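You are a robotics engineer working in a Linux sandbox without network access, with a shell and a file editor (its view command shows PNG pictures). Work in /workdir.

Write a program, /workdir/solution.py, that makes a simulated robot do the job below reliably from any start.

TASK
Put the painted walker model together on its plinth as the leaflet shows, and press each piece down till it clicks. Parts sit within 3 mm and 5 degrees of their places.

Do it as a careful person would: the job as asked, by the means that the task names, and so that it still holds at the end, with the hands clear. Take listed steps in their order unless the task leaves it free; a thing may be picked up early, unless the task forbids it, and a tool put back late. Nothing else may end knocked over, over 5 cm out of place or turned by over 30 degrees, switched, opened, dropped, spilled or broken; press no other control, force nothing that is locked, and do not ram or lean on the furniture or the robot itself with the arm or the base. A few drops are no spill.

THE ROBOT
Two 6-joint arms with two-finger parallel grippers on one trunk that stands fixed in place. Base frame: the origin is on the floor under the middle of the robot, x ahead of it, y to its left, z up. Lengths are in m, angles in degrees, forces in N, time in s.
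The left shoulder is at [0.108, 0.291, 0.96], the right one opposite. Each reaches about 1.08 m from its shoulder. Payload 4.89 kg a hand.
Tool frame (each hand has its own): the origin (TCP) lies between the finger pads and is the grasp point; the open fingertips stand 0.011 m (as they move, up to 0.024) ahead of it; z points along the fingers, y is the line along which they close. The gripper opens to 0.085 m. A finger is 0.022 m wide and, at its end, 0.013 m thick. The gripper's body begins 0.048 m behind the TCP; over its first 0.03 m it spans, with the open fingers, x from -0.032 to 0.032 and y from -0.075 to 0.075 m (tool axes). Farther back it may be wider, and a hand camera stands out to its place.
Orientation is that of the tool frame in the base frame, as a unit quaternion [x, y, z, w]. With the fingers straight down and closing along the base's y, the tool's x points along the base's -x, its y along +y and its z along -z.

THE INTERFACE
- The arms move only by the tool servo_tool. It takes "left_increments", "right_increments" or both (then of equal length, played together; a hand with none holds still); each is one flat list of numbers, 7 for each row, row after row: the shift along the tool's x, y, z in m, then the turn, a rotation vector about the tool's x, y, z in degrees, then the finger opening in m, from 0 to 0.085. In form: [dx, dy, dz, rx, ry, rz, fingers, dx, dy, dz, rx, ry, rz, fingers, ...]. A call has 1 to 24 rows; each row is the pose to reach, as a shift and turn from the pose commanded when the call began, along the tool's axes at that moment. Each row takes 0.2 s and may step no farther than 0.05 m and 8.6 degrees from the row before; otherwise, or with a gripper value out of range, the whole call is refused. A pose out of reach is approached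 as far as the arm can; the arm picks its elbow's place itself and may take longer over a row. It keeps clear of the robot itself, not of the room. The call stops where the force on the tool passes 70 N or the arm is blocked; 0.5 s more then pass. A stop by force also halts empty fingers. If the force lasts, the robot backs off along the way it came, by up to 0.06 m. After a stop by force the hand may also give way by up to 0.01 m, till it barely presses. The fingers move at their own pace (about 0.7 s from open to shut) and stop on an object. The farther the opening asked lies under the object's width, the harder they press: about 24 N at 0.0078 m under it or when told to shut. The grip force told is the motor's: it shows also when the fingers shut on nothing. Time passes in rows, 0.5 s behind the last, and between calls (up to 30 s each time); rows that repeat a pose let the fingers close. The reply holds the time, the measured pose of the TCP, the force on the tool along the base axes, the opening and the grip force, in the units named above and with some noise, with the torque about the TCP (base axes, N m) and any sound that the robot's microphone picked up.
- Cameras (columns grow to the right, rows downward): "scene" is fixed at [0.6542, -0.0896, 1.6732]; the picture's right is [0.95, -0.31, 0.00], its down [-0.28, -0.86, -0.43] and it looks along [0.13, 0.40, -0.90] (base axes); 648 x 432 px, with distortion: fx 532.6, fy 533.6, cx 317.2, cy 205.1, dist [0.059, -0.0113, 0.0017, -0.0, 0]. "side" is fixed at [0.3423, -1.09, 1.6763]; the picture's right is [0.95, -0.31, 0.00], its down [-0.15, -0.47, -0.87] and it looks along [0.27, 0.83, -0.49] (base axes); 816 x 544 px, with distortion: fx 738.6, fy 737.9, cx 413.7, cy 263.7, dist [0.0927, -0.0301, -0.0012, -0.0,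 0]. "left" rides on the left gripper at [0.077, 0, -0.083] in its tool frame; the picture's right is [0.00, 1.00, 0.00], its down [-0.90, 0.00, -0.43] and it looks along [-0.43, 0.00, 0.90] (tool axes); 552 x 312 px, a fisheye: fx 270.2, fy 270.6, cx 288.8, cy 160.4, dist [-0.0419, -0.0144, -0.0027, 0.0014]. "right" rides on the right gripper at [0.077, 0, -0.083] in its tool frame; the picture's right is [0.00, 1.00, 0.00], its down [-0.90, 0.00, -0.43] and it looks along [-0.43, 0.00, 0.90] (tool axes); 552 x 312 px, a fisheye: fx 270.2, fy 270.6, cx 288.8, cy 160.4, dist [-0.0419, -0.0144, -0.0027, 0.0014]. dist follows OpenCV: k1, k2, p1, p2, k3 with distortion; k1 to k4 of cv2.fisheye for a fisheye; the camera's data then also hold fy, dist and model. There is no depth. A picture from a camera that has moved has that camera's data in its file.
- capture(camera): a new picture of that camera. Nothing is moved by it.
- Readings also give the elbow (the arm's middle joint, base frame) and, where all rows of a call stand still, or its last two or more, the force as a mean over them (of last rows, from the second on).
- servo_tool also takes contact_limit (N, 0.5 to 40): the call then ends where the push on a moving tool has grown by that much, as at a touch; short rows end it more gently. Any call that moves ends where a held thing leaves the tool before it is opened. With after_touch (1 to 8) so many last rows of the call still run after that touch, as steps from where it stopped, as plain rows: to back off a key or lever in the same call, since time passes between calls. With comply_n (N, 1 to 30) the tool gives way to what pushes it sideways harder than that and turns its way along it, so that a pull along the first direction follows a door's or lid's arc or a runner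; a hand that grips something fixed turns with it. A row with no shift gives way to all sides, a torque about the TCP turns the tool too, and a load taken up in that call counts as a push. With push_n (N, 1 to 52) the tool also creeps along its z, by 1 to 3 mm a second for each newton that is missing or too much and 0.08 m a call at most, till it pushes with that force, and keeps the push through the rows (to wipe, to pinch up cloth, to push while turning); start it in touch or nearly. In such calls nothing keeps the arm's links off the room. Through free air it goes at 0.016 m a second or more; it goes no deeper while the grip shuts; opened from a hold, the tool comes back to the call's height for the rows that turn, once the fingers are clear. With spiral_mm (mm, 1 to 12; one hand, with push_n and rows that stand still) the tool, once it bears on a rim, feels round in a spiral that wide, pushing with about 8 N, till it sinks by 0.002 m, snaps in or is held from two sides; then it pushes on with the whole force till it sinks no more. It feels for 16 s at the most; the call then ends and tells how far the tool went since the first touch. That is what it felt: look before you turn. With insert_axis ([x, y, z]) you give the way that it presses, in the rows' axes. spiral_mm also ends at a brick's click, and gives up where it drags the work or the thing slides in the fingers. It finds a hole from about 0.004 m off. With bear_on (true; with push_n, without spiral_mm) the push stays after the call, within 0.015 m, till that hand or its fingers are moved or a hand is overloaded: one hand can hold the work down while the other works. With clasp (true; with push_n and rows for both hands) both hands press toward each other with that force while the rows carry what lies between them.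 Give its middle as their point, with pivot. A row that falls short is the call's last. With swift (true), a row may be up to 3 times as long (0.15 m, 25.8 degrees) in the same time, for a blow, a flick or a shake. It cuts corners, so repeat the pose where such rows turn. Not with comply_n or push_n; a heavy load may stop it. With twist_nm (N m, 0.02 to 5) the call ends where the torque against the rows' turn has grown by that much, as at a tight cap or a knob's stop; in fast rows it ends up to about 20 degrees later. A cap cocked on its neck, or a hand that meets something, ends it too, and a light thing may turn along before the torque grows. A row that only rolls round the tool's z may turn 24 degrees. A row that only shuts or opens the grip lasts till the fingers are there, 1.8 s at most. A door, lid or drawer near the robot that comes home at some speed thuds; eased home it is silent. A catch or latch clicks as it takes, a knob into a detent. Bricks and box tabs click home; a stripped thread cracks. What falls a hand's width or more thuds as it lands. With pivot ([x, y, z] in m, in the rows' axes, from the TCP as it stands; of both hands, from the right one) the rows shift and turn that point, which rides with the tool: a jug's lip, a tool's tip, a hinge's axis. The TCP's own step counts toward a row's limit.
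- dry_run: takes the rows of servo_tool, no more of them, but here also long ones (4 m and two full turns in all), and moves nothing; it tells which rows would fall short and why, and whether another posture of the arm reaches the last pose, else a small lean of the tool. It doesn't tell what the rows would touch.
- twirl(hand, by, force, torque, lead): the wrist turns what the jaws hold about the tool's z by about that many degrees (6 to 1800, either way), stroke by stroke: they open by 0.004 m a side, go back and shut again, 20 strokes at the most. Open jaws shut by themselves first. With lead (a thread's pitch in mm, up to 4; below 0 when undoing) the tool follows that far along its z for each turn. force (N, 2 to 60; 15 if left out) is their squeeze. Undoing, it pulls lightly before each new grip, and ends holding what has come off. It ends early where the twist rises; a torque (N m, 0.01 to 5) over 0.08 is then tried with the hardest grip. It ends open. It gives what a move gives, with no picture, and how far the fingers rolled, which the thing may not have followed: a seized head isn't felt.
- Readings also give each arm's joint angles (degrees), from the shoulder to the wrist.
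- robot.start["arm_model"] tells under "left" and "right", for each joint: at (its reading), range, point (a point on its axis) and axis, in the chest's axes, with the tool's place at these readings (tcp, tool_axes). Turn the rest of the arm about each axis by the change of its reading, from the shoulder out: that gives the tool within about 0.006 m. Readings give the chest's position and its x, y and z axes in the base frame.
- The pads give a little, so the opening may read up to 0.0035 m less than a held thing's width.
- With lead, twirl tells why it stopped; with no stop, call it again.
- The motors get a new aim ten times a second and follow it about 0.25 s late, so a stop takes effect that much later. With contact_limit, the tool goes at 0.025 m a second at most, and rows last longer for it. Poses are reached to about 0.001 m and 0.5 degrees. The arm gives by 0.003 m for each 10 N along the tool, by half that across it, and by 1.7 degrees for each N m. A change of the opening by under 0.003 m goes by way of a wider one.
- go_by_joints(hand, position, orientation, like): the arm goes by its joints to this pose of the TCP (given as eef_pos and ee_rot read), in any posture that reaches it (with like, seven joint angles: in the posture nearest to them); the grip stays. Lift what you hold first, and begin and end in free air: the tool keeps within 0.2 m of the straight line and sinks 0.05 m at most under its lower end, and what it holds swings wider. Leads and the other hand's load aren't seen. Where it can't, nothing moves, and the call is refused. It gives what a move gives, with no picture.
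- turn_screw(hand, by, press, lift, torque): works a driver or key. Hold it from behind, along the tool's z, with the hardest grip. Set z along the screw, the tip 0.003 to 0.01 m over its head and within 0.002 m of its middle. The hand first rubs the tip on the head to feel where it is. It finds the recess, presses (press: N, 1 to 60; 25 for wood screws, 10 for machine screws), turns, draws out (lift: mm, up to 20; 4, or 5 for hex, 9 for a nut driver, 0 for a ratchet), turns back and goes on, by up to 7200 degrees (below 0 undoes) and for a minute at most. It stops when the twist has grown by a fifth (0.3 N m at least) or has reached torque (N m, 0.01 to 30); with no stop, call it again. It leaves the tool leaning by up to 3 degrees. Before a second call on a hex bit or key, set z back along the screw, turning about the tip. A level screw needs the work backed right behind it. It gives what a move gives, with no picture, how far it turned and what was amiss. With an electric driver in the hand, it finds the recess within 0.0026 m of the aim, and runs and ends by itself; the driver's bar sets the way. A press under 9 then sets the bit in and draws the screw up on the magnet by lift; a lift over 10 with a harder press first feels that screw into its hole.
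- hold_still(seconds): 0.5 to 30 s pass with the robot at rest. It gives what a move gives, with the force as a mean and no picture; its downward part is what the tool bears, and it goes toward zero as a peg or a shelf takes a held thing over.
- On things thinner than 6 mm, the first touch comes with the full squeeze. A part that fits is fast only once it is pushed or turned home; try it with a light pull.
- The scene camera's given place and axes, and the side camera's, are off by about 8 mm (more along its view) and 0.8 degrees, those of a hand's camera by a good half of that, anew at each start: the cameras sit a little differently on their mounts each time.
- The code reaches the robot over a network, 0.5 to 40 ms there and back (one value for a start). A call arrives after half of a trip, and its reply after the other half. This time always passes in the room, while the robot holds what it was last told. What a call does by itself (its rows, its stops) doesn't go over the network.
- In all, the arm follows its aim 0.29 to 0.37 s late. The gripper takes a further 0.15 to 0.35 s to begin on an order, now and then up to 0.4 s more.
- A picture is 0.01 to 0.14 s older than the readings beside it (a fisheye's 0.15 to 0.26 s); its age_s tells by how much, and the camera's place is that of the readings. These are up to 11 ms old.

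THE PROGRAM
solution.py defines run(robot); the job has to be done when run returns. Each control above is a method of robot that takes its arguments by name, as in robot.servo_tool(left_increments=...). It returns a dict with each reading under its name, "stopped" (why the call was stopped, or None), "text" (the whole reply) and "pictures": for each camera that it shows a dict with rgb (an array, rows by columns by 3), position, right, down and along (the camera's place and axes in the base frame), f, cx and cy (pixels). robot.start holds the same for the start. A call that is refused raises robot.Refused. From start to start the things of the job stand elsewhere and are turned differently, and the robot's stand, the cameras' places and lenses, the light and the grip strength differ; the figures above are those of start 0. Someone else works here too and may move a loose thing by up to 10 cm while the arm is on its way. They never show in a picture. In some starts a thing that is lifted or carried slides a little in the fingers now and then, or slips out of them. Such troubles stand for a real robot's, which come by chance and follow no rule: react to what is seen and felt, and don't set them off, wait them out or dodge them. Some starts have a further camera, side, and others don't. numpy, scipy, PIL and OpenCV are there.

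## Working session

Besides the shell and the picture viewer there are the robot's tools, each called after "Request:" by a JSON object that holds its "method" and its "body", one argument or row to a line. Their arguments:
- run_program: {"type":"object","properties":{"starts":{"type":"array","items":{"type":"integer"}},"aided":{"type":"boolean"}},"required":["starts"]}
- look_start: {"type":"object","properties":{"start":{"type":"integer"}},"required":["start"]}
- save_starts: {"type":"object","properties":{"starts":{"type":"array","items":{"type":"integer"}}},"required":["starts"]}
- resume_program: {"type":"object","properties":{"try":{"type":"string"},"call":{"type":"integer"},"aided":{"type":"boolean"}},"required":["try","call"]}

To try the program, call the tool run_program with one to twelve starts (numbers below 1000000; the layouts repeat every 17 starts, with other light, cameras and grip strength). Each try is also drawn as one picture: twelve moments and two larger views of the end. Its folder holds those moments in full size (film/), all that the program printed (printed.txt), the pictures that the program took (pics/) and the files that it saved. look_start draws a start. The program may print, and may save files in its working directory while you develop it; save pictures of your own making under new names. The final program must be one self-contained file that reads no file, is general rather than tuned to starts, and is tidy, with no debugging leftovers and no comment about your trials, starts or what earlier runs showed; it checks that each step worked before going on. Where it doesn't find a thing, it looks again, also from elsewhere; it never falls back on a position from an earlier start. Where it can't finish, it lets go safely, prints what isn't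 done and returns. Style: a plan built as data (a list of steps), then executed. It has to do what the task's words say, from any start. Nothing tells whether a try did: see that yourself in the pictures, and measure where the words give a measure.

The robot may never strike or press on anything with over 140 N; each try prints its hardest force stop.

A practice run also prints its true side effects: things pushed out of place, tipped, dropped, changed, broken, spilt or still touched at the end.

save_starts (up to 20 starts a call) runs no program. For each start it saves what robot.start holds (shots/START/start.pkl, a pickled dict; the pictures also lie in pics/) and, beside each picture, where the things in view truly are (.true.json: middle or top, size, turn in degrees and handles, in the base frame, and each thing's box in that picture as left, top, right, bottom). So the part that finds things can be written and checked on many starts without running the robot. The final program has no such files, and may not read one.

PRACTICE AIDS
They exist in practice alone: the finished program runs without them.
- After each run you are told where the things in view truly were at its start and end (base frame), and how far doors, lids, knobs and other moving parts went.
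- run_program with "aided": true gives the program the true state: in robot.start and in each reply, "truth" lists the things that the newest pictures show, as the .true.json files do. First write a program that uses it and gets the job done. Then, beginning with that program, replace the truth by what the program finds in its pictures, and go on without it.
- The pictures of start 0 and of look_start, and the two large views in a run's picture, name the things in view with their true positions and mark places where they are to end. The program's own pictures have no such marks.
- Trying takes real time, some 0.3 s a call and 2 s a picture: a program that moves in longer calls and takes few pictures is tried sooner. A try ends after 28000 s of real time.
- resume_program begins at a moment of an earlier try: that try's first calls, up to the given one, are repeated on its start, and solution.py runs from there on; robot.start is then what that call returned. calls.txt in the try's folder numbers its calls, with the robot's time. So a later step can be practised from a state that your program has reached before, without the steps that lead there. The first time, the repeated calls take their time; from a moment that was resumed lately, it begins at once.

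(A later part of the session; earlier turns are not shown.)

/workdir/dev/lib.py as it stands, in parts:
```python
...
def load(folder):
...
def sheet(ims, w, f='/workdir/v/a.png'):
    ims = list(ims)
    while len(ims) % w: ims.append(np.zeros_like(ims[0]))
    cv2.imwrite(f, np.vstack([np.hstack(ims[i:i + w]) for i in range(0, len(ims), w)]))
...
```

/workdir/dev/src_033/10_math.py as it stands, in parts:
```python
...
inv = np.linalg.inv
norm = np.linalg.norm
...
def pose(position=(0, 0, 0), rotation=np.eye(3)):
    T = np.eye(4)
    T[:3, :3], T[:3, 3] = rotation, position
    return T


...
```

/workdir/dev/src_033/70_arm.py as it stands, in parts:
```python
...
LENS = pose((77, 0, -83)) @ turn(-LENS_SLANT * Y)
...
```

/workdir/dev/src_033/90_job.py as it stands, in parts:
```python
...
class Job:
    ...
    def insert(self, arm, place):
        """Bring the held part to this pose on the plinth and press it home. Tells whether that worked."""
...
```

Request:
{"method": "run_program", "body": {
  "starts": [1065,1066,1067,1068,1069,1070,1071,1072,1073,1074,1075,1076],
  "aided": false
}}

```text
start 1065: the program ran to its end; ended at 773 s after 364 calls; force stops 0; side effects: none; picture: runs/033_start1065/film.png
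truly, at the start (base frame, m): walker plinth middle [0.713, 0.2, 0.763], turned -91.0 degrees; red leg middle [0.663, 0.426, 0.772], turned -119.0 degrees; yellow leg middle [0.74, 0.076, 0.772], turned -127.0 degrees; hip block middle [0.863, 0.308, 0.752], turned 70.0 degrees; green torso middle [0.861, 0.208, 0.762], turned -84.0 degrees; cream cockpit middle [0.808, 0.335, 0.756], turned 165.0 degrees; black engine middle [0.806, 0.409, 0.756], turned 156.0 degrees; copper exhaust pipe middle [0.866, 0.078, 0.759], turned -87.0 degrees; copper exhaust pipe middle [0.931, 0.09, 0.759], turned -162.0 degrees; drill arm middle [0.722, 0.557, 0.769], turned 179.0 degrees; red shoulder dome middle [0.917, 0.361, 0.748], turned 106.0 degrees; claw arm middle [0.816, 0.084, 0.769], turned -175.0 degrees; yellow shoulder dome middle [0.751, 0.345, 0.748], turned -53.0 degrees; white signal pod middle [0.685, 0.056, 0.751], turned 89.0 degrees; radar dish middle [0.698, 0.348, 0.75], turned -166.0 degrees; red thumb nut middle [0.372, 0.725, 0.824], turned 0.0 degrees
truly, at the end (base frame, m): walker plinth middle [0.709, 0.2, 0.763], turned -91.0 degrees; red leg middle [0.707, 0.22, 0.795], turned -92.0 degrees; yellow leg middle [0.706, 0.18, 0.795], turned -90.0 degrees; hip block middle [0.71, 0.2, 0.833], turned -91.0 degrees; green torso middle [0.71, 0.2, 0.861], turned -91.0 degrees; cream cockpit middle [0.68, 0.201, 0.861], turned -91.0 degrees; black engine middle [0.739, 0.2, 0.861], turned 89.0 degrees; copper exhaust pipe middle [0.739, 0.212, 0.889], turned -123.0 degrees; copper exhaust pipe middle [0.739, 0.188, 0.889], turned -53.0 degrees; drill arm middle [0.688, 0.244, 0.85], turned -91.0 degrees; red shoulder dome middle [0.71, 0.244, 0.881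], turned 8.0 degrees; claw arm middle [0.688, 0.157, 0.85], turned -91.0 degrees; yellow shoulder dome middle [0.71, 0.156, 0.881], turned -150.0 degrees; white signal pod middle [0.71, 0.2, 0.888], turned 89.0 degrees; radar dish middle [0.71, 0.2, 0.902], turned -170.0 degrees; extractor grille middle [0.3, 0.725, 0.827], turned 0.0 degrees

start 1066: the program ran to its end; ended at 970 s after 438 calls; force stops 0; side effects: none; picture: runs/033_start1066/film.png
truly, at the start (base frame, m): walker plinth middle [0.794, 0.177, 0.763], turned -88.0 degrees; red leg middle [0.884, 0.483, 0.772], turned 99.0 degrees; yellow leg middle [1.044, 0.033, 0.772], turned 31.0 degrees; hip block middle [0.808, 0.367, 0.752], turned -179.0 degrees; green torso middle [0.933, 0.179, 0.762], turned -90.0 degrees; cream cockpit middle [0.903, 0.107, 0.756], turned 13.0 degrees; black engine middle [0.762, 0.058, 0.756], turned -15.0 degrees; copper exhaust pipe middle [0.956, 0.273, 0.759], turned 58.0 degrees; copper exhaust pipe middle [0.802, 0.01, 0.759], turned 16.0 degrees; drill arm middle [1.023, 0.19, 0.769], turned -178.0 degrees; red shoulder dome middle [0.763, 0.32, 0.748], turned -75.0 degrees; claw arm middle [0.881, 0.006, 0.769], turned 27.0 degrees; yellow shoulder dome middle [0.743, -0.03, 0.748], turned 55.0 degrees; white signal pod middle [0.984, -0.011, 0.751], turned -15.0 degrees; radar dish middle [0.913, 0.346, 0.75], turned -143.0 degrees; portcullis middle [0.835, -0.164, 0.767], turned -90.0 degrees
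truly, at the end (base frame, m): walker plinth middle [0.791, 0.176, 0.763], turned -87.0 degrees; red leg middle [0.788, 0.196, 0.795], turned -87.0 degrees; yellow leg middle [0.79, 0.156, 0.795], turned -87.0 degrees; hip block middle [0.792, 0.176, 0.833], turned 92.0 degrees; green torso middle [0.792, 0.176, 0.861], turned -87.0 degrees; cream cockpit middle [0.762, 0.175, 0.861], turned -88.0 degrees; black engine middle [0.821, 0.178, 0.861], turned -88.0 degrees; copper exhaust pipe middle [0.821, 0.19, 0.889], turned 28.0 degrees; copper exhaust pipe middle [0.822, 0.166, 0.889], turned -74.0 degrees; drill arm middle [0.767, 0.218, 0.85], turned -87.0 degrees; red shoulder dome middle [0.79, 0.22, 0.881], turned 167.0 degrees; claw arm middle [0.773, 0.131, 0.85], turned -87.0 degrees; yellow shoulder dome middle [0.794, 0.132, 0.881], turned -18.0 degrees; white signal pod middle [0.792, 0.176, 0.888], turned 93.0 degrees; radar dish middle [0.792, 0.176, 0.902], turned -143.0 degrees; cork holder middle [0.4, 0.675, 0.868], turned 0.0 degrees

start 1067: the program ran to its end; ended at 809 s after 360 calls; force stops 0; side effects: none; picture: runs/033_start1067/film.png
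truly, at the start (base frame, m): walker plinth middle [0.769, -0.309, 0.763], turned -135.0 degrees; red leg middle [0.999, -0.157, 0.772], turned -131.0 degrees; yellow leg middle [0.783, -0.554, 0.772], turned 63.0 degrees; hip block middle [0.943, -0.122, 0.752], turned 62.0 degrees; green torso middle [0.904, -0.36, 0.762], turned 112.0 degrees; cream cockpit middle [1.077, -0.261, 0.756], turned 39.0 degrees; black engine middle [0.619, -0.354, 0.756], turned 37.0 degrees; copper exhaust pipe middle [0.796, -0.493, 0.759], turned -125.0 degrees; copper exhaust pipe middle [0.723, -0.536, 0.759], turned 154.0 degrees; drill arm middle [0.976, -0.273, 0.769], turned 76.0 degrees; red shoulder dome middle [0.866, -0.249, 0.748], turned 108.0 degrees; claw arm middle [0.889, -0.509, 0.769], turned 81.0 degrees; yellow shoulder dome middle [0.837, -0.428, 0.748], turned -47.0 degrees; white signal pod middle [0.669, -0.42, 0.751], turned 138.0 degrees; radar dish middle [0.848, -0.181, 0.75], turned 28.0 degrees; portcullis middle [0.545, -0.565, 0.767], turned -135.0 degrees
truly, at the end (base frame, m): walker plinth middle [0.766, -0.309, 0.763], turned -135.0 degrees; red leg middle [0.779, -0.294, 0.795], turned -135.0 degrees; yellow leg middle [0.751, -0.322, 0.795], turned -135.0 degrees; hip block middle [0.767, -0.31, 0.833], turned 45.0 degrees; green torso middle [0.767, -0.31, 0.861], turned -135.0 degrees; cream cockpit middle [0.745, -0.289, 0.861], turned -135.0 degrees; black engine middle [0.788, -0.331, 0.861], turned 45.0 degrees; copper exhaust pipe middle [0.796, -0.322, 0.889], turned -54.0 degrees; copper exhaust pipe middle [0.779, -0.339, 0.889], turned -118.0 degrees; drill arm middle [0.782, -0.264, 0.85], turned -135.0 degrees; red shoulder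 dome middle [0.798, -0.279, 0.881], turned -86.0 degrees; claw arm middle [0.721, -0.326, 0.85], turned -135.0 degrees; yellow shoulder dome middle [0.736, -0.341, 0.881], turned 11.0 degrees; white signal pod middle [0.767, -0.31, 0.888], turned 45.0 degrees; radar dish middle [0.767, -0.31, 0.902], turned -18.0 degrees; portcullis middle [0.545, -0.565, 0.767], turned -135.0 degrees

start 1068: the program ran to its end; ended at 770 s after 343 calls; force stops 0; side effects: none; picture: runs/033_start1068/film.png
truly, at the start (base frame, m): walker plinth middle [0.712, 0.225, 0.763], turned -90.0 degrees; red leg middle [0.762, 0.456, 0.772], turned -151.0 degrees; yellow leg middle [0.748, 0.102, 0.772], turned 54.0 degrees; hip block middle [0.902, 0.461, 0.752], turned 67.0 degrees; green torso middle [0.929, 0.219, 0.762], turned -58.0 degrees; cream cockpit middle [0.763, 0.337, 0.756], turned 1.0 degrees; black engine middle [0.845, 0.104, 0.756], turned 39.0 degrees; copper exhaust pipe middle [0.672, 0.051, 0.759], turned -96.0 degrees; copper exhaust pipe middle [0.848, 0.354, 0.759], turned -159.0 degrees; drill arm middle [0.817, 0.464, 0.769], turned 178.0 degrees; red shoulder dome middle [0.665, 0.536, 0.748], turned -8.0 degrees; claw arm middle [0.617, 0.094, 0.769], turned -30.0 degrees; yellow shoulder dome middle [0.924, 0.033, 0.748], turned -58.0 degrees; white signal pod middle [0.686, 0.1, 0.751], turned -147.0 degrees; radar dish middle [0.805, 0.158, 0.75], turned 12.0 degrees; round battlement middle [0.678, -0.04, 0.749], turned -90.0 degrees
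truly, at the end (base frame, m): walker plinth middle [0.711, 0.224, 0.763], turned -90.0 degrees; red leg middle [0.709, 0.245, 0.795], turned -91.0 degrees; yellow leg middle [0.709, 0.205, 0.795], turned -90.0 degrees; hip block middle [0.712, 0.224, 0.833], turned -90.0 degrees; green torso middle [0.712, 0.224, 0.861], turned -90.0 degrees; cream cockpit middle [0.682, 0.224, 0.861], turned -90.0 degrees; black engine middle [0.741, 0.225, 0.861], turned 90.0 degrees; copper exhaust pipe middle [0.741, 0.237, 0.889], turned -81.0 degrees; copper exhaust pipe middle [0.741, 0.213, 0.889], turned 83.0 degrees; drill arm middle [0.689, 0.268, 0.85], turned -90.0 degrees; red shoulder dome middle [0.712, 0.268, 0.881], turned -73.0 degrees; claw arm middle [0.691, 0.18, 0.85], turned -89.0 degrees; yellow shoulder dome middle [0.712, 0.18, 0.881], turned 94.0 degrees; white signal pod middle [0.712, 0.224, 0.888], turned -89.0 degrees; radar dish middle [0.712, 0.224, 0.902], turned -138.0 degrees; extractor grille middle [0.3, 0.725, 0.827], turned 0.0 degrees

start 1069: the program ran to its end; ended at 640 s after 299 calls; force stops 0; side effects: none; picture: runs/033_start1069/film.png
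truly, at the start (base frame, m): walker plinth middle [0.695, 0.226, 0.763], turned -106.0 degrees; red leg middle [0.908, 0.199, 0.772], turned -97.0 degrees; yellow leg middle [0.82, 0.301, 0.772], turned -81.0 degrees; hip block middle [0.832, 0.38, 0.752], turned -171.0 degrees; green torso middle [0.964, 0.092, 0.762], turned -87.0 degrees; cream cockpit middle [0.651, 0.543, 0.756], turned -71.0 degrees; black engine middle [0.822, 0.026, 0.756], turned 14.0 degrees; copper exhaust pipe middle [0.867, 0.106, 0.759], turned 98.0 degrees; copper exhaust pipe middle [0.835, 0.238, 0.759], turned -42.0 degrees; drill arm middle [0.643, 0.39, 0.769], turned -128.0 degrees; red shoulder dome middle [0.643, 0.466, 0.748], turned 37.0 degrees; claw arm middle [0.923, 0.369, 0.769], turned 88.0 degrees; yellow shoulder dome middle [0.927, 0.284, 0.748], turned -61.0 degrees; white signal pod middle [0.664, 0.061, 0.751], turned -30.0 degrees; radar dish middle [0.72, 0.44, 0.75], turned 46.0 degrees; round battlement middle [0.678, -0.04, 0.749], turned -90.0 degrees
truly, at the end (base frame, m): walker plinth middle [0.694, 0.225, 0.763], turned -106.0 degrees; red leg middle [0.697, 0.245, 0.795], turned -106.0 degrees; yellow leg middle [0.686, 0.207, 0.795], turned -105.0 degrees; hip block middle [0.695, 0.225, 0.833], turned -105.0 degrees; green torso middle [0.694, 0.225, 0.861], turned -106.0 degrees; cream cockpit middle [0.665, 0.233, 0.861], turned -106.0 degrees; black engine middle [0.723, 0.217, 0.861], turned 74.0 degrees; copper exhaust pipe middle [0.726, 0.229, 0.889], turned 115.0 degrees; copper exhaust pipe middle [0.72, 0.206, 0.889], turned 59.0 degrees; drill arm middle [0.685, 0.273, 0.85], turned -105.0 degrees; red shoulder dome middle [0.706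, 0.268, 0.881], turned 31.0 degrees; claw arm middle [0.662, 0.188, 0.85], turned -105.0 degrees; yellow shoulder dome middle [0.683, 0.183, 0.881], turned 9.0 degrees; white signal pod middle [0.695, 0.225, 0.888], turned -105.0 degrees; radar dish middle [0.695, 0.225, 0.902], turned -33.0 degrees; spent cartridge middle [0.47, 0.715, 0.75], turned 3.0 degrees

start 1070: the program ran to its end; ended at 839 s after 373 calls; force stops 0; side effects: none; picture: runs/033_start1070/film.png
truly, at the start (base frame, m): walker plinth middle [0.694, 0.281, 0.763], turned -86.0 degrees; red leg middle [0.93, 0.418, 0.772], turned -70.0 degrees; yellow leg middle [0.843, 0.109, 0.772], turned -153.0 degrees; hip block middle [0.859, 0.509, 0.752], turned -103.0 degrees; green torso middle [0.832, 0.311, 0.762], turned -150.0 degrees; cream cockpit middle [0.722, 0.515, 0.756], turned 15.0 degrees; black engine middle [0.829, 0.169, 0.756], turned -134.0 degrees; copper exhaust pipe middle [0.697, 0.068, 0.759], turned 152.0 degrees; copper exhaust pipe middle [0.732, 0.161, 0.759], turned 54.0 degrees; drill arm middle [0.933, 0.338, 0.769], turned -21.0 degrees; red shoulder dome middle [0.707, 0.416, 0.748], turned 116.0 degrees; claw arm middle [0.913, 0.2, 0.769], turned 130.0 degrees; yellow shoulder dome middle [0.906, 0.068, 0.748], turned -133.0 degrees; white signal pod middle [0.666, 0.163, 0.751], turned 72.0 degrees; radar dish middle [0.791, 0.435, 0.75], turned -5.0 degrees; round battlement middle [0.678, 0.01, 0.749], turned -90.0 degrees
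truly, at the end (base frame, m): walker plinth middle [0.693, 0.282, 0.763], turned -85.0 degrees; red leg middle [0.689, 0.301, 0.795], turned -85.0 degrees; yellow leg middle [0.692, 0.261, 0.795], turned -85.0 degrees; hip block middle [0.694, 0.282, 0.833], turned 95.0 degrees; green torso middle [0.693, 0.282, 0.861], turned -85.0 degrees; cream cockpit middle [0.663, 0.279, 0.861], turned -85.0 degrees; black engine middle [0.723, 0.284, 0.861], turned 95.0 degrees; copper exhaust pipe middle [0.722, 0.296, 0.889], turned 125.0 degrees; copper exhaust pipe middle [0.724, 0.272, 0.889], turned -20.0 degrees; drill arm middle [0.668, 0.323, 0.85], turned -85.0 degrees; red shoulder dome middle [0.69, 0.325, 0.881], turned 12.0 degrees; claw arm middle [0.676, 0.236, 0.85], turned -85.0 degrees; yellow shoulder dome middle [0.697, 0.238, 0.881], turned 138.0 degrees; white signal pod middle [0.694, 0.282, 0.888], turned 95.0 degrees; radar dish middle [0.694, 0.282, 0.902], turned -16.0 degrees; red thumb nut middle [0.372, 0.775, 0.824], turned 0.0 degrees

start 1071: the program ran to its end; ended at 709 s after 329 calls; force stops 0; side effects: none; picture: runs/033_start1071/film.png
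truly, at the start (base frame, m): walker plinth middle [0.717, 0.225, 0.763], turned -89.0 degrees; red leg middle [0.669, 0.335, 0.772], turned -179.0 degrees; yellow leg middle [0.692, 0.042, 0.772], turned -37.0 degrees; hip block middle [0.968, 0.401, 0.752], turned -32.0 degrees; green torso middle [0.941, 0.23, 0.762], turned -62.0 degrees; cream cockpit middle [0.769, 0.352, 0.756], turned -165.0 degrees; black engine middle [0.88, 0.043, 0.756], turned 163.0 degrees; copper exhaust pipe middle [0.795, 0.075, 0.759], turned 160.0 degrees; copper exhaust pipe middle [0.905, 0.144, 0.759], turned -112.0 degrees; drill arm middle [0.874, 0.483, 0.769], turned 127.0 degrees; red shoulder dome middle [0.83, 0.371, 0.748], turned -166.0 degrees; claw arm middle [0.838, 0.174, 0.769], turned -31.0 degrees; yellow shoulder dome middle [0.788, 0.01, 0.748], turned 114.0 degrees; white signal pod middle [0.849, 0.293, 0.751], turned -62.0 degrees; radar dish middle [0.73, 0.446, 0.75], turned -137.0 degrees; round battlement middle [0.678, -0.04, 0.749], turned -90.0 degrees
truly, at the end (base frame, m): walker plinth middle [0.713, 0.223, 0.763], turned -88.0 degrees; red leg middle [0.71, 0.243, 0.795], turned -88.0 degrees; yellow leg middle [0.712, 0.203, 0.795], turned -89.0 degrees; hip block middle [0.715, 0.223, 0.833], turned -88.0 degrees; green torso middle [0.714, 0.223, 0.861], turned -88.0 degrees; cream cockpit middle [0.684, 0.222, 0.861], turned -88.0 degrees; black engine middle [0.744, 0.224, 0.861], turned 91.0 degrees; copper exhaust pipe middle [0.744, 0.212, 0.889], turned 87.0 degrees; copper exhaust pipe middle [0.743, 0.236, 0.889], turned -95.0 degrees; drill arm middle [0.691, 0.266, 0.85], turned -88.0 degrees; red shoulder dome middle [0.713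, 0.267, 0.881], turned 90.0 degrees; claw arm middle [0.695, 0.178, 0.85], turned -88.0 degrees; yellow shoulder dome middle [0.716, 0.179, 0.881], turned 115.0 degrees; white signal pod middle [0.715, 0.223, 0.888], turned -88.0 degrees; radar dish middle [0.715, 0.223, 0.902], turned -151.0 degrees; cork holder middle [0.3, 0.725, 0.868], turned 0.0 degrees

start 1072: the program ran to its end; ended at 696 s after 328 calls; force stops 0; side effects: none; picture: runs/033_start1072/film.png
truly, at the start (base frame, m): walker plinth middle [0.754, 0.276, 0.763], turned -91.0 degrees; red leg middle [0.737, 0.436, 0.772], turned 37.0 degrees; yellow leg middle [0.996, 0.247, 0.772], turned 162.0 degrees; hip block middle [0.8, 0.58, 0.752], turned -33.0 degrees; green torso middle [0.892, 0.361, 0.762], turned 166.0 degrees; cream cockpit middle [0.834, 0.505, 0.756], turned 159.0 degrees; black engine middle [0.808, 0.142, 0.756], turned -90.0 degrees; copper exhaust pipe middle [0.709, 0.11, 0.759], turned -43.0 degrees; copper exhaust pipe middle [0.807, 0.386, 0.759], turned 168.0 degrees; drill arm middle [0.892, 0.071, 0.769], turned 80.0 degrees; red shoulder dome middle [0.979, 0.319, 0.748], turned -90.0 degrees; claw arm middle [0.873, 0.208, 0.769], turned 65.0 degrees; yellow shoulder dome middle [0.683, 0.169, 0.748], turned -12.0 degrees; white signal pod middle [0.742, 0.158, 0.751], turned -30.0 degrees; radar dish middle [0.762, 0.514, 0.75], turned -62.0 degrees; red thumb nut middle [0.422, 0.775, 0.824], turned 0.0 degrees
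truly, at the end (base frame, m): walker plinth middle [0.753, 0.276, 0.763], turned -91.0 degrees; red leg middle [0.751, 0.296, 0.795], turned -91.0 degrees; yellow leg middle [0.75, 0.256, 0.795], turned -90.0 degrees; hip block middle [0.754, 0.276, 0.833], turned 89.0 degrees; green torso middle [0.753, 0.276, 0.861], turned -91.0 degrees; cream cockpit middle [0.723, 0.277, 0.861], turned -91.0 degrees; black engine middle [0.783, 0.276, 0.861], turned -91.0 degrees; copper exhaust pipe middle [0.783, 0.288, 0.889], turned -33.0 degrees; copper exhaust pipe middle [0.783, 0.264, 0.889], turned 135.0 degrees; drill arm middle [0.732, 0.32, 0.85], turned -92.0 degrees; red shoulder dome middle [0.755, 0.32, 0.881], turned 178.0 degrees; claw arm middle [0.731, 0.233, 0.85], turned -91.0 degrees; yellow shoulder dome middle [0.753, 0.232, 0.881], turned -150.0 degrees; white signal pod middle [0.754, 0.276, 0.888], turned -92.0 degrees; radar dish middle [0.754, 0.276, 0.902], turned -156.0 degrees; cork holder middle [0.35, 0.775, 0.868], turned 0.0 degrees

start 1073: the program ran to its end; ended at 758 s after 322 calls; force stops 0; side effects: none; picture: runs/033_start1073/film.png
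truly, at the start (base frame, m): walker plinth middle [0.712, 0.275, 0.763], turned -90.0 degrees; red leg middle [0.665, 0.464, 0.772], turned -21.0 degrees; yellow leg middle [0.879, 0.07, 0.772], turned 154.0 degrees; hip block middle [0.904, 0.513, 0.752], turned 24.0 degrees; green torso middle [0.835, 0.293, 0.762], turned -95.0 degrees; cream cockpit middle [0.898, 0.126, 0.756], turned 145.0 degrees; black engine middle [0.709, 0.093, 0.756], turned -116.0 degrees; copper exhaust pipe middle [0.623, 0.266, 0.759], turned 8.0 degrees; copper exhaust pipe middle [0.913, 0.202, 0.759], turned -73.0 degrees; drill arm middle [0.829, 0.416, 0.769], turned -140.0 degrees; red shoulder dome middle [0.753, 0.483, 0.748], turned -54.0 degrees; claw arm middle [0.94, 0.259, 0.769], turned 86.0 degrees; yellow shoulder dome middle [0.825, 0.162, 0.748], turned -138.0 degrees; white signal pod middle [0.776, 0.05, 0.751], turned 175.0 degrees; radar dish middle [0.718, 0.404, 0.75], turned 52.0 degrees; round battlement middle [0.678, 0.01, 0.749], turned -90.0 degrees
truly, at the end (base frame, m): walker plinth middle [0.71, 0.276, 0.763], turned -90.0 degrees; red leg middle [0.708, 0.296, 0.795], turned -90.0 degrees; yellow leg middle [0.707, 0.256, 0.795], turned -90.0 degrees; hip block middle [0.711, 0.276, 0.833], turned -90.0 degrees; green torso middle [0.711, 0.275, 0.861], turned -90.0 degrees; cream cockpit middle [0.681, 0.276, 0.861], turned -90.0 degrees; black engine middle [0.74, 0.275, 0.861], turned -91.0 degrees; copper exhaust pipe middle [0.74, 0.263, 0.889], turned 80.0 degrees; copper exhaust pipe middle [0.74, 0.287, 0.889], turned -14.0 degrees; drill arm middle [0.689, 0.319, 0.85], turned -91.0 degrees; red shoulder dome middle [0.712, 0.319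, 0.881], turned 19.0 degrees; claw arm middle [0.689, 0.231, 0.85], turned -90.0 degrees; yellow shoulder dome middle [0.711, 0.231, 0.881], turned 145.0 degrees; white signal pod middle [0.711, 0.275, 0.888], turned -90.0 degrees; radar dish middle [0.711, 0.275, 0.902], turned 20.0 degrees; red thumb nut middle [0.372, 0.775, 0.824], turned 0.0 degrees

start 1074: the program ran to its end; ended at 665 s after 305 calls; force stops 0; side effects: none; picture: runs/033_start1074/film.png
truly, at the start (base frame, m): walker plinth middle [0.711, 0.29, 0.763], turned -105.0 degrees; red leg middle [0.974, 0.297, 0.772], turned -22.0 degrees; yellow leg middle [0.971, 0.075, 0.772], turned -7.0 degrees; hip block middle [0.702, 0.459, 0.752], turned 32.0 degrees; green torso middle [0.863, 0.3, 0.762], turned -79.0 degrees; cream cockpit middle [0.88, 0.491, 0.756], turned -111.0 degrees; black engine middle [0.808, 0.105, 0.756], turned 94.0 degrees; copper exhaust pipe middle [0.736, 0.138, 0.759], turned -142.0 degrees; copper exhaust pipe middle [0.819, 0.162, 0.759], turned 68.0 degrees; drill arm middle [0.796, 0.445, 0.769], turned 93.0 degrees; red shoulder dome middle [0.972, 0.379, 0.748], turned 158.0 degrees; claw arm middle [0.931, 0.153, 0.769], turned 174.0 degrees; yellow shoulder dome middle [0.84, 0.213, 0.748], turned -153.0 degrees; white signal pod middle [0.653, 0.15, 0.751], turned 67.0 degrees; radar dish middle [0.75, 0.539, 0.75], turned -146.0 degrees; red thumb nut middle [0.372, 0.775, 0.824], turned 0.0 degrees
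truly, at the end (base frame, m): walker plinth middle [0.71, 0.29, 0.763], turned -105.0 degrees; red leg middle [0.713, 0.309, 0.795], turned -106.0 degrees; yellow leg middle [0.702, 0.271, 0.795], turned -106.0 degrees; hip block middle [0.711, 0.289, 0.833], turned 75.0 degrees; green torso middle [0.71, 0.289, 0.861], turned -105.0 degrees; cream cockpit middle [0.682, 0.297, 0.861], turned -105.0 degrees; black engine middle [0.739, 0.281, 0.861], turned -105.0 degrees; copper exhaust pipe middle [0.736, 0.27, 0.889], turned -53.0 degrees; copper exhaust pipe middle [0.742, 0.293, 0.889], turned 35.0 degrees; drill arm middle [0.701, 0.337, 0.85], turned -106.0 degrees; red shoulder dome middle [0.723, 0.332, 0.881], turned -115.0 degrees; claw arm middle [0.679, 0.253, 0.85], turned -106.0 degrees; yellow shoulder dome middle [0.699, 0.247, 0.881], turned -94.0 degrees; white signal pod middle [0.711, 0.289, 0.888], turned 75.0 degrees; radar dish middle [0.711, 0.289, 0.902], turned 137.0 degrees; red thumb nut middle [0.372, 0.775, 0.824], turned 0.0 degrees

start 1075: the program ran to its end; ended at 761 s after 351 calls; force stops 0; side effects: none; picture: runs/033_start1075/film.png
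truly, at the start (base frame, m): walker plinth middle [0.799, 0.179, 0.763], turned -83.0 degrees; red leg middle [1.05, 0.266, 0.772], turned 152.0 degrees; yellow leg middle [0.945, -0.03, 0.772], turned 33.0 degrees; hip block middle [0.811, 0.366, 0.752], turned -41.0 degrees; green torso middle [0.937, 0.172, 0.762], turned 19.0 degrees; cream cockpit middle [0.753, 0.444, 0.756], turned 0.0 degrees; black engine middle [0.798, 0.041, 0.756], turned -168.0 degrees; copper exhaust pipe middle [0.864, 0.067, 0.759], turned -27.0 degrees; copper exhaust pipe middle [1.072, 0.218, 0.759], turned -33.0 degrees; drill arm middle [0.93, 0.314, 0.769], turned 141.0 degrees; red shoulder dome middle [0.943, 0.44, 0.748], turned 171.0 degrees; claw arm middle [0.928, 0.064, 0.769], turned -175.0 degrees; yellow shoulder dome middle [0.823, -0.022, 0.748], turned -133.0 degrees; white signal pod middle [0.766, -0.009, 0.751], turned -21.0 degrees; radar dish middle [0.742, 0.307, 0.75], turned -91.0 degrees; round battlement middle [0.778, -0.09, 0.749], turned -90.0 degrees
truly, at the end (base frame, m): walker plinth middle [0.798, 0.179, 0.763], turned -83.0 degrees; red leg middle [0.793, 0.199, 0.795], turned -84.0 degrees; yellow leg middle [0.798, 0.159, 0.795], turned -83.0 degrees; hip block middle [0.798, 0.179, 0.833], turned -83.0 degrees; green torso middle [0.798, 0.179, 0.861], turned -83.0 degrees; cream cockpit middle [0.768, 0.175, 0.861], turned -82.0 degrees; black engine middle [0.827, 0.183, 0.861], turned 97.0 degrees; copper exhaust pipe middle [0.825, 0.195, 0.889], turned -26.0 degrees; copper exhaust pipe middle [0.829, 0.171, 0.889], turned -115.0 degrees; drill arm middle [0.77, 0.219, 0.85], turned -83.0 degrees; red shoulder dome middle [0.793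, 0.223, 0.881], turned 71.0 degrees; claw arm middle [0.782, 0.133, 0.85], turned -83.0 degrees; yellow shoulder dome middle [0.804, 0.135, 0.881], turned 155.0 degrees; white signal pod middle [0.798, 0.179, 0.888], turned 98.0 degrees; radar dish middle [0.798, 0.179, 0.902], turned -162.0 degrees; cork holder middle [0.4, 0.675, 0.868], turned 0.0 degrees

start 1076: the program ran to its end; ended at 764 s after 368 calls; force stops 0; side effects: none; picture: runs/033_start1076/film.png
truly, at the start (base frame, m): walker plinth middle [0.762, 0.275, 0.763], turned -90.0 degrees; red leg middle [0.946, 0.363, 0.772], turned 65.0 degrees; yellow leg middle [0.795, 0.136, 0.772], turned 15.0 degrees; hip block middle [0.735, 0.403, 0.752], turned -44.0 degrees; green torso middle [0.849, 0.421, 0.762], turned -32.0 degrees; cream cockpit middle [0.99, 0.491, 0.756], turned 103.0 degrees; black engine middle [1.016, 0.199, 0.756], turned -119.0 degrees; copper exhaust pipe middle [0.882, 0.139, 0.759], turned 4.0 degrees; copper exhaust pipe middle [0.682, 0.391, 0.759], turned -168.0 degrees; drill arm middle [0.727, 0.487, 0.769], turned 7.0 degrees; red shoulder dome middle [1.024, 0.413, 0.748], turned 107.0 degrees; claw arm middle [0.903, 0.246, 0.769], turned 115.0 degrees; yellow shoulder dome middle [0.879, 0.056, 0.748], turned -88.0 degrees; white signal pod middle [0.731, 0.091, 0.751], turned -150.0 degrees; radar dish middle [0.795, 0.558, 0.75], turned -83.0 degrees; round battlement middle [0.728, 0.01, 0.749], turned -90.0 degrees
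truly, at the end (base frame, m): walker plinth middle [0.757, 0.278, 0.763], turned -90.0 degrees; red leg middle [0.754, 0.297, 0.795], turned -90.0 degrees; yellow leg middle [0.754, 0.258, 0.795], turned -90.0 degrees; hip block middle [0.758, 0.277, 0.833], turned -90.0 degrees; green torso middle [0.757, 0.277, 0.861], turned -90.0 degrees; cream cockpit middle [0.727, 0.278, 0.861], turned -91.0 degrees; black engine middle [0.787, 0.277, 0.861], turned -90.0 degrees; copper exhaust pipe middle [0.787, 0.289, 0.889], turned 15.0 degrees; copper exhaust pipe middle [0.787, 0.265, 0.889], turned 175.0 degrees; drill arm middle [0.736, 0.321, 0.85], turned -90.0 degrees; red shoulder dome middle [0.758, 0.321, 0.881], turned 17.0 degrees; claw arm middle [0.736, 0.234, 0.85], turned -91.0 degrees; yellow shoulder dome middle [0.758, 0.233, 0.881], turned 164.0 degrees; white signal pod middle [0.758, 0.277, 0.888], turned -91.0 degrees; radar dish middle [0.758, 0.277, 0.902], turned -101.0 degrees; red thumb nut middle [0.422, 0.775, 0.824], turned 0.0 degrees
```

```bash
cd /workdir; ls runs/033_start1066; for s in $(seq 1065 1076); do echo "== $s printed: [$(cat runs/033_start$s/printed.txt | tr '\n' ' ' | cut -c1-200)]"; done; head -5 runs/033_start1066/calls.txt | cut -c1-250; grep -il 'thud\|left the tool' runs/033_*/calls.txt
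cat > /tmp/chk.py <<'E'
import numpy as np
# plinth, red leg, yellow leg, hip, torso, cockpit, engine, pipe, pipe, drill, red dome, claw, yellow dome, pod, dish: x y z yaw
D={1065:"709 200 763 -91;707 220 795 -92;706 180 795 -90;710 200 833 -91;710 200 861 -91;680 201 861 -91;739 200 861 89;739 212 889 0;739 188 889 0;688 244 850 -91;710 244 881 0;688 157 850 -91;710 156 881 0;710 200 888 89;710 200 902 0",
1066:"791 176 763 -87;788 196 795 -87;790 156 795 -87;792 176 833 92;792 176 861 -87;762 175 861 -88;821 178 861 -88;821 190 889 0;822 166 889 0;767 218 850 -87;790 220 881 0;773 131 850 -87;794 132 881 0;792 176 888 93;792 176 902 0",
1067:"766 -309 763 -135;779 -294 795 -135;751 -322 795 -135;767 -310 833 45;767 -310 861 -135;745 -289 861 -135;788 -331 861 45;796 -322 889 0;779 -339 889 0;782 -264 850 -135;798 -279 881 0;721 -326 850 -135;736 -341 881 0;767 -310 888 45;767 -310 902 0",
1068:"711 224 763 -90;709 245 795 -91;709 205 795 -90;712 224 833 -90;712 224 861 -90;682 224 861 -90;741 225 861 90;741 237 889 0;741 213 889 0;689 268 850 -90;712 268 881 0;691 180 850 -89;712 180 881 0;712 224 888 -89;712 224 902 0",
1069:"694 225 763 -106;697 245 795 -106;686 207 795 -105;695 225 833 -105;694 225 861 -106;665 233 861 -106;723 217 861 74;726 229 889 0;720 206 889 0;685 273 850 -105;706 268 881 0;662 188 850 -105;683 183 881 0;695 225 888 -105;695 225 902 0",
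1070:"693 282 763 -85;689 301 795 -85;692 261 795 -85;694 282 833 95;693 282 861 -85;663 279 861 -85;723 284 861 95;722 296 889 0;724 272 889 0;668 323 850 -85;690 325 881 0;676 236 850 -85;697 238 881 0;694 282 888 95;694 282 902 0",
1071:"713 223 763 -88;710 243 795 -88;712 203 795 -89;715 223 833 -88;714 223 861 -88;684 222 861 -88;744 224 861 91;743 236 889 0;744 212 889 0;691 266 850 -88;713 267 881 0;695 178 850 -88;716 179 881 0;715 223 888 -88;715 223 902 0",
1072:"753 276 763 -91;751 296 795 -91;750 256 795 -90;754 276 833 89;753 276 861 -91;723 277 861 -91;783 276 861 -91;783 288 889 0;783 264 889 0;732 320 850 -92;755 320 881 0;731 233 850 -91;753 232 881 0;754 276 888 -92;754 276 902 0",
1073:"710 276 763 -90;708 296 795 -90;707 256 795 -90;711 276 833 -90;711 275 861 -90;681 276 861 -90;740 275 861 -91;740 287 889 0;740 263 889 0;689 319 850 -91;712 319 881 0;689 231 850 -90;711 231 881 0;711 275 888 -90;711 275 902 0",
1074:"710 290 763 -105;713 309 795 -106;702 271 795 -106;711 289 833 75;710 289 861 -105;682 297 861 -105;739 281 861 -105;742 293 889 0;736 270 889 0;701 337 850 -106;723 332 881 0;679 253 850 -106;699 247 881 0;711 289 888 75;711 289 902 0",
1075:"798 179 763 -83;793 199 795 -84;798 159 795 -83;798 179 833 -83;798 179 861 -83;768 175 861 -82;827 183 861 97;825 195 889 0;829 171 889 0;770 219 850 -83;793 223 881 0;782 133 850 -83;804 135 881 0;798 179 888 98;798 179 902 0",
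1076:"757 278 763 -90;754 297 795 -90;754 258 795 -90;758 277 833 -90;757 277 861 -90;727 278 861 -91;787 277 861 -90;787 289 889 0;787 265 889 0;736 321 850 -90;758 321 881 0;736 234 850 -91;758 233 881 0;758 277 888 -91;758 277 902 0"}
want=np.array([(-20,-3,795),(20,-3,795),(0,0,833),(0,0,861),(0,-29.4,861),(0,29,861),(-12,29,889),(12,29,889),(-43.5,-21.6,850),(-44,0,881),(43.5,-21.3,850),(44,0,881),(0,0,888),(0,0,902)])
per=[360,360,180,360,360,180,0,0,360,0,360,0,180,0]
for s,t in D.items():
    A=np.array([r.split() for r in t.split(';')],float);p=A[0];a=np.radians(p[3]);R=np.array([[np.cos(a),-np.sin(a)],[np.sin(a),np.cos(a)]])
    loc=np.c_[(A[1:,:2]-p[:2])@R,A[1:,2]]
    yaw=[abs((y-p[3]+q/2)%q-q/2) for y,q in zip(A[1:,3],per) if q]
    print(s,'worst %.1f mm'%np.linalg.norm(loc-want,axis=1).max(),'worst %.0f deg'%max(yaw))
E
python3 /tmp/chk.py
```

```text
calls.txt
film
film.png
pics
printed.txt
solution.py
== 1065 printed: []
== 1066 printed: []
== 1067 printed: []
== 1068 printed: []
== 1069 printed: []
== 1070 printed: []
== 1071 printed: []
== 1072 printed: []
== 1073 printed: []
== 1074 printed: []
== 1075 printed: []
== 1076 printed: []
1 6.2 s servo_tool
2 10.0 s servo_tool
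3 10.0 s capture
4 16.1 s servo_tool
5 16.1 s capture
1065 worst 1.8 mm worst 1 deg
1066 worst 1.7 mm worst 1 deg
1067 worst 2.1 mm worst 0 deg
1068 worst 1.4 mm worst 1 deg
1069 worst 1.5 mm worst 1 deg
1070 worst 1.3 mm worst 0 deg
1071 worst 2.0 mm worst 1 deg
1072 worst 1.3 mm worst 1 deg
1073 worst 2.2 mm worst 1 deg
1074 worst 1.8 mm worst 1 deg
1075 worst 1.4 mm worst 1 deg
1076 worst 1.4 mm worst 1 deg
```

View /workdir/runs/033_start1066/film.png

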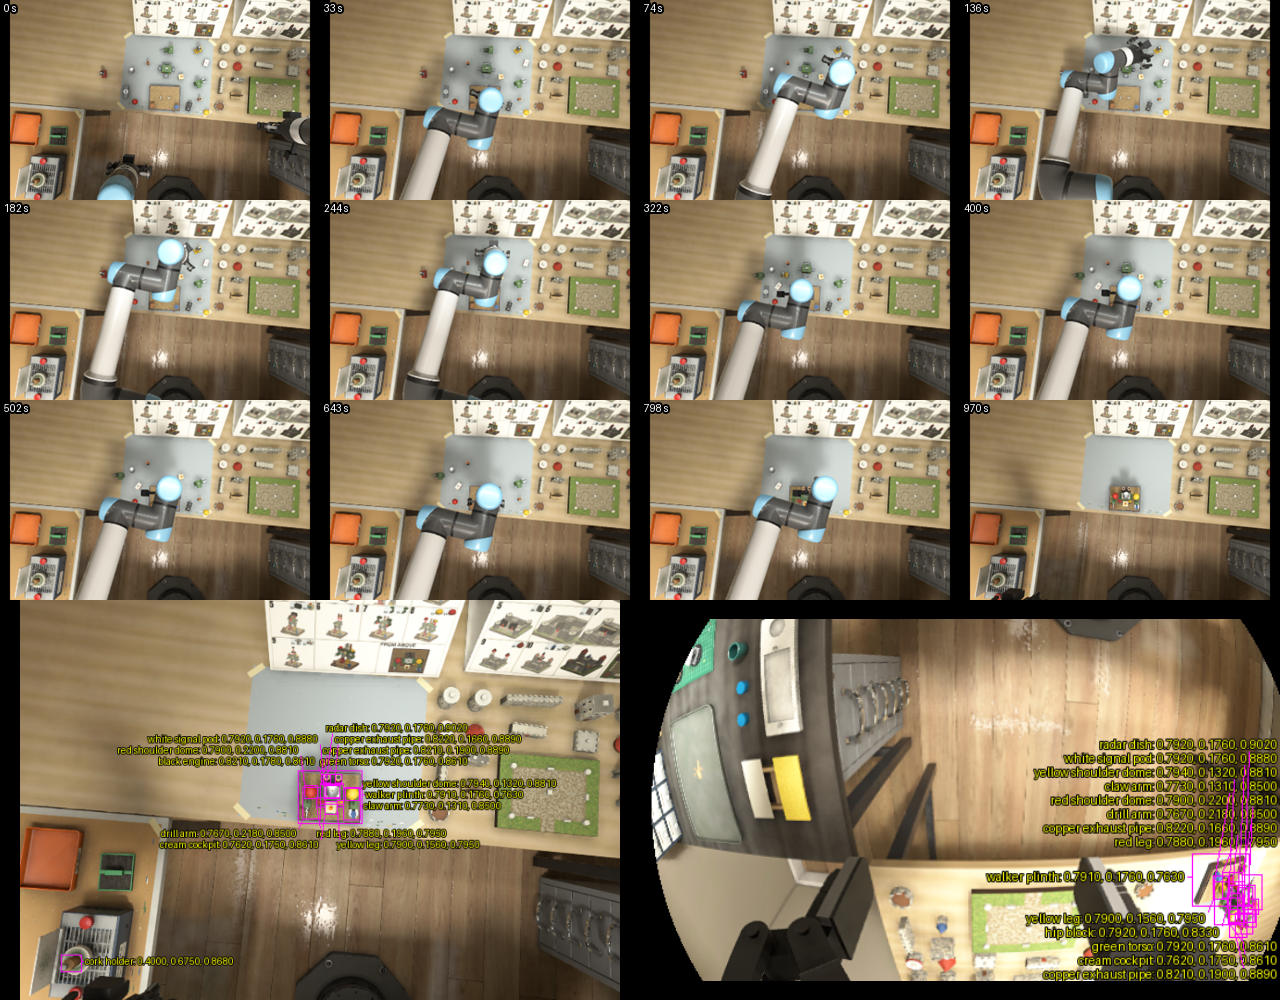

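```bash
cd /workdir/dev; cat crop_fin.py; ls ../runs/033_start1066/pics | head -8; cat ../runs/033_start1066/pics/$(ls ../runs/033_start1066/pics | grep json | sed -n 8p) | head -c 900
```

```text
"""crop_fin.py RUN x y z lo hi [size]: crops round a point in a final-build try's hand pictures, with the tool pose"""
from lib import *
f='/workdir/runs/'+sys.argv[1]+'/pics/';P=np.array(sys.argv[2:5],float);lo,hi=map(int,sys.argv[5:7]);S=int(sys.argv[7]) if len(sys.argv)>7 else 150;ims=[]
for p in sorted(glob.glob(f+'*.png')):
    n=int(os.path.basename(p).split('_')[0])
    if lo<=n<=hi and ('left' in p or 'right' in p):
        j=json.load(open(p[:-3]+'json'));j['file']=p;v=View(pic(j));T=pose(1000*np.array(j['position']),np.c_[-np.array(j['down']),j['right'],j['along']])@inv(LENS)
        print(n,'tcp',T[:3,3].round(),'lean %.0f toward %.0f camz %.2f'%(angle(T[:3,2],-Z),bearing(T[:3,2]),T[2,0]))
        if not v.shows(np.array([P]))[0]: continue
        u=v.project(P);im=cv2.resize(cv2.getRectSubPix(v.rgb[...,::-1].copy(),(S,S),tuple(map(float,u))),(200,200),interpolation=cv2.INTER_CUBIC)
        cv2.putText(im,str(n),(2,14),0,.5,(0,255,0),2);ims.append(im)
sheet(ims,9)
000_left.json
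000_left.png
000_right.json
000_right.png
000_scene.json
000_scene.png
000_side.json
000_side.png
{"position": [0.8373, 0.2599, 0.9626], "right": [0.8795, -0.476, 0.0023], "down": [-0.4323, -0.7968, 0.4222], "along": [-0.1991, -0.3723, -0.9065], "f": 270.2, "cx": 288.8, "cy": 160.4, "fy": 270.6, "dist": [-0.0419, -0.0144, -0.0027, 0.0014], "model": "fisheye", "age_s": 0.179}
```

```bash
cd /workdir/dev; cat > searches.py <<'E'
"""searches.py RUN: where a final-build try looked all round a spot (five views aimed at one table point from 280 mm or more)"""
from lib import *
for f in sorted(glob.glob('/workdir/runs/'+sys.argv[1]+'*')):
    P=[]
    for p in sorted(glob.glob(f+'/pics/*.json'),key=lambda p:int(os.path.basename(p).split('_')[0])):
        n=int(os.path.basename(p).split('_')[0])
        if n and ('left' in p or 'right' in p):
            j=json.load(open(p));e,a=1000*np.array(j['position']),np.array(j['along']);d=(740.7-e[2])/a[2]
            T=pose(e,np.c_[-np.array(j['down']),j['right'],j['along']])@inv(LENS)
            P.append((n,e+d*a,d,T[:3,3]))
    out=[];i=0
    while i<len(P)-4:
        Q=np.array([p[1] for p in P[i:i+5]])
        if np.ptp(Q,axis=0).max()<15 and min(p[2] for p in P[i:i+5])>268:
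            out.append('pics %d-%d at (%d %d), last tcp before (%d %d %d)'%(P[i][0],P[i+4][0],*Q.mean(0)[:2],*P[i-1][3]));i+=5
        else: i+=1
    print(os.path.basename(f),len(P),out)
E
python3 searches.py 033
```

```text
033_start1065 104 ['pics 169-178 at (804 408), last tcp before (807 409 831)']
033_start1066 119 ['pics 72-84 at (1034 50), last tcp before (1035 49 790)', 'pics 213-222 at (925 183), last tcp before (934 179 777)', 'pics 275-283 at (903 107), last tcp before (903 108 832)']
033_start1067 101 ['pics 193-202 at (915 -228), last tcp before (913 -228 832)']
033_start1068 102 ['pics 105-114 at (898 456), last tcp before (902 461 766)']
033_start1069 89 []
033_start1070 105 ['pics 130-139 at (829 307), last tcp before (831 309 778)', 'pics 257-265 at (940 358), last tcp before (940 357 865)']
033_start1071 98 ['pics 124-133 at (941 229), last tcp before (939 228 842)']
033_start1072 89 []
033_start1073 99 ['pics 301-310 at (771 69), last tcp before (777 49 766)']
033_start1074 89 []
033_start1075 96 []
033_start1076 103 ['pics 285-293 at (882 236), last tcp before (881 234 865)']
```

```bash
cd /workdir/dev; cat > /tmp/s.py <<'E'
import sys;sys.path.insert(0,'/workdir/dev')
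from lib import *
L=[(1065,169,178,804,408),(1066,72,84,1034,50),(1066,213,222,925,183),(1066,275,283,903,107),(1067,193,202,915,-228),(1068,105,114,898,456),(1070,130,139,829,307),(1070,257,265,940,358),(1071,124,133,941,229),(1073,301,310,771,69),(1076,285,293,882,236)]
ims=[]
for s,a,b,x,y in L:
    F=sorted([p for p in glob.glob(f'/workdir/runs/033_start{s}/pics/*.png') if ('left' in p or 'right' in p)],key=lambda p:int(os.path.basename(p).split('_')[0]))
    N=[int(os.path.basename(p).split('_')[0]) for p in F];i=N.index(a)
    for k in (i-1,i+2):
        p=F[k];im=cv2.imread(p);im=im[:,96:496].copy()
        cv2.putText(im,f'{s} #{N[k]}',(2,16),0,.6,(0,255,0),2);ims.append(cv2.resize(im,(320,250),interpolation=cv2.INTER_AREA))
sheet(ims,6)
E
python3 /tmp/s.py
```

```text
(no output)
```

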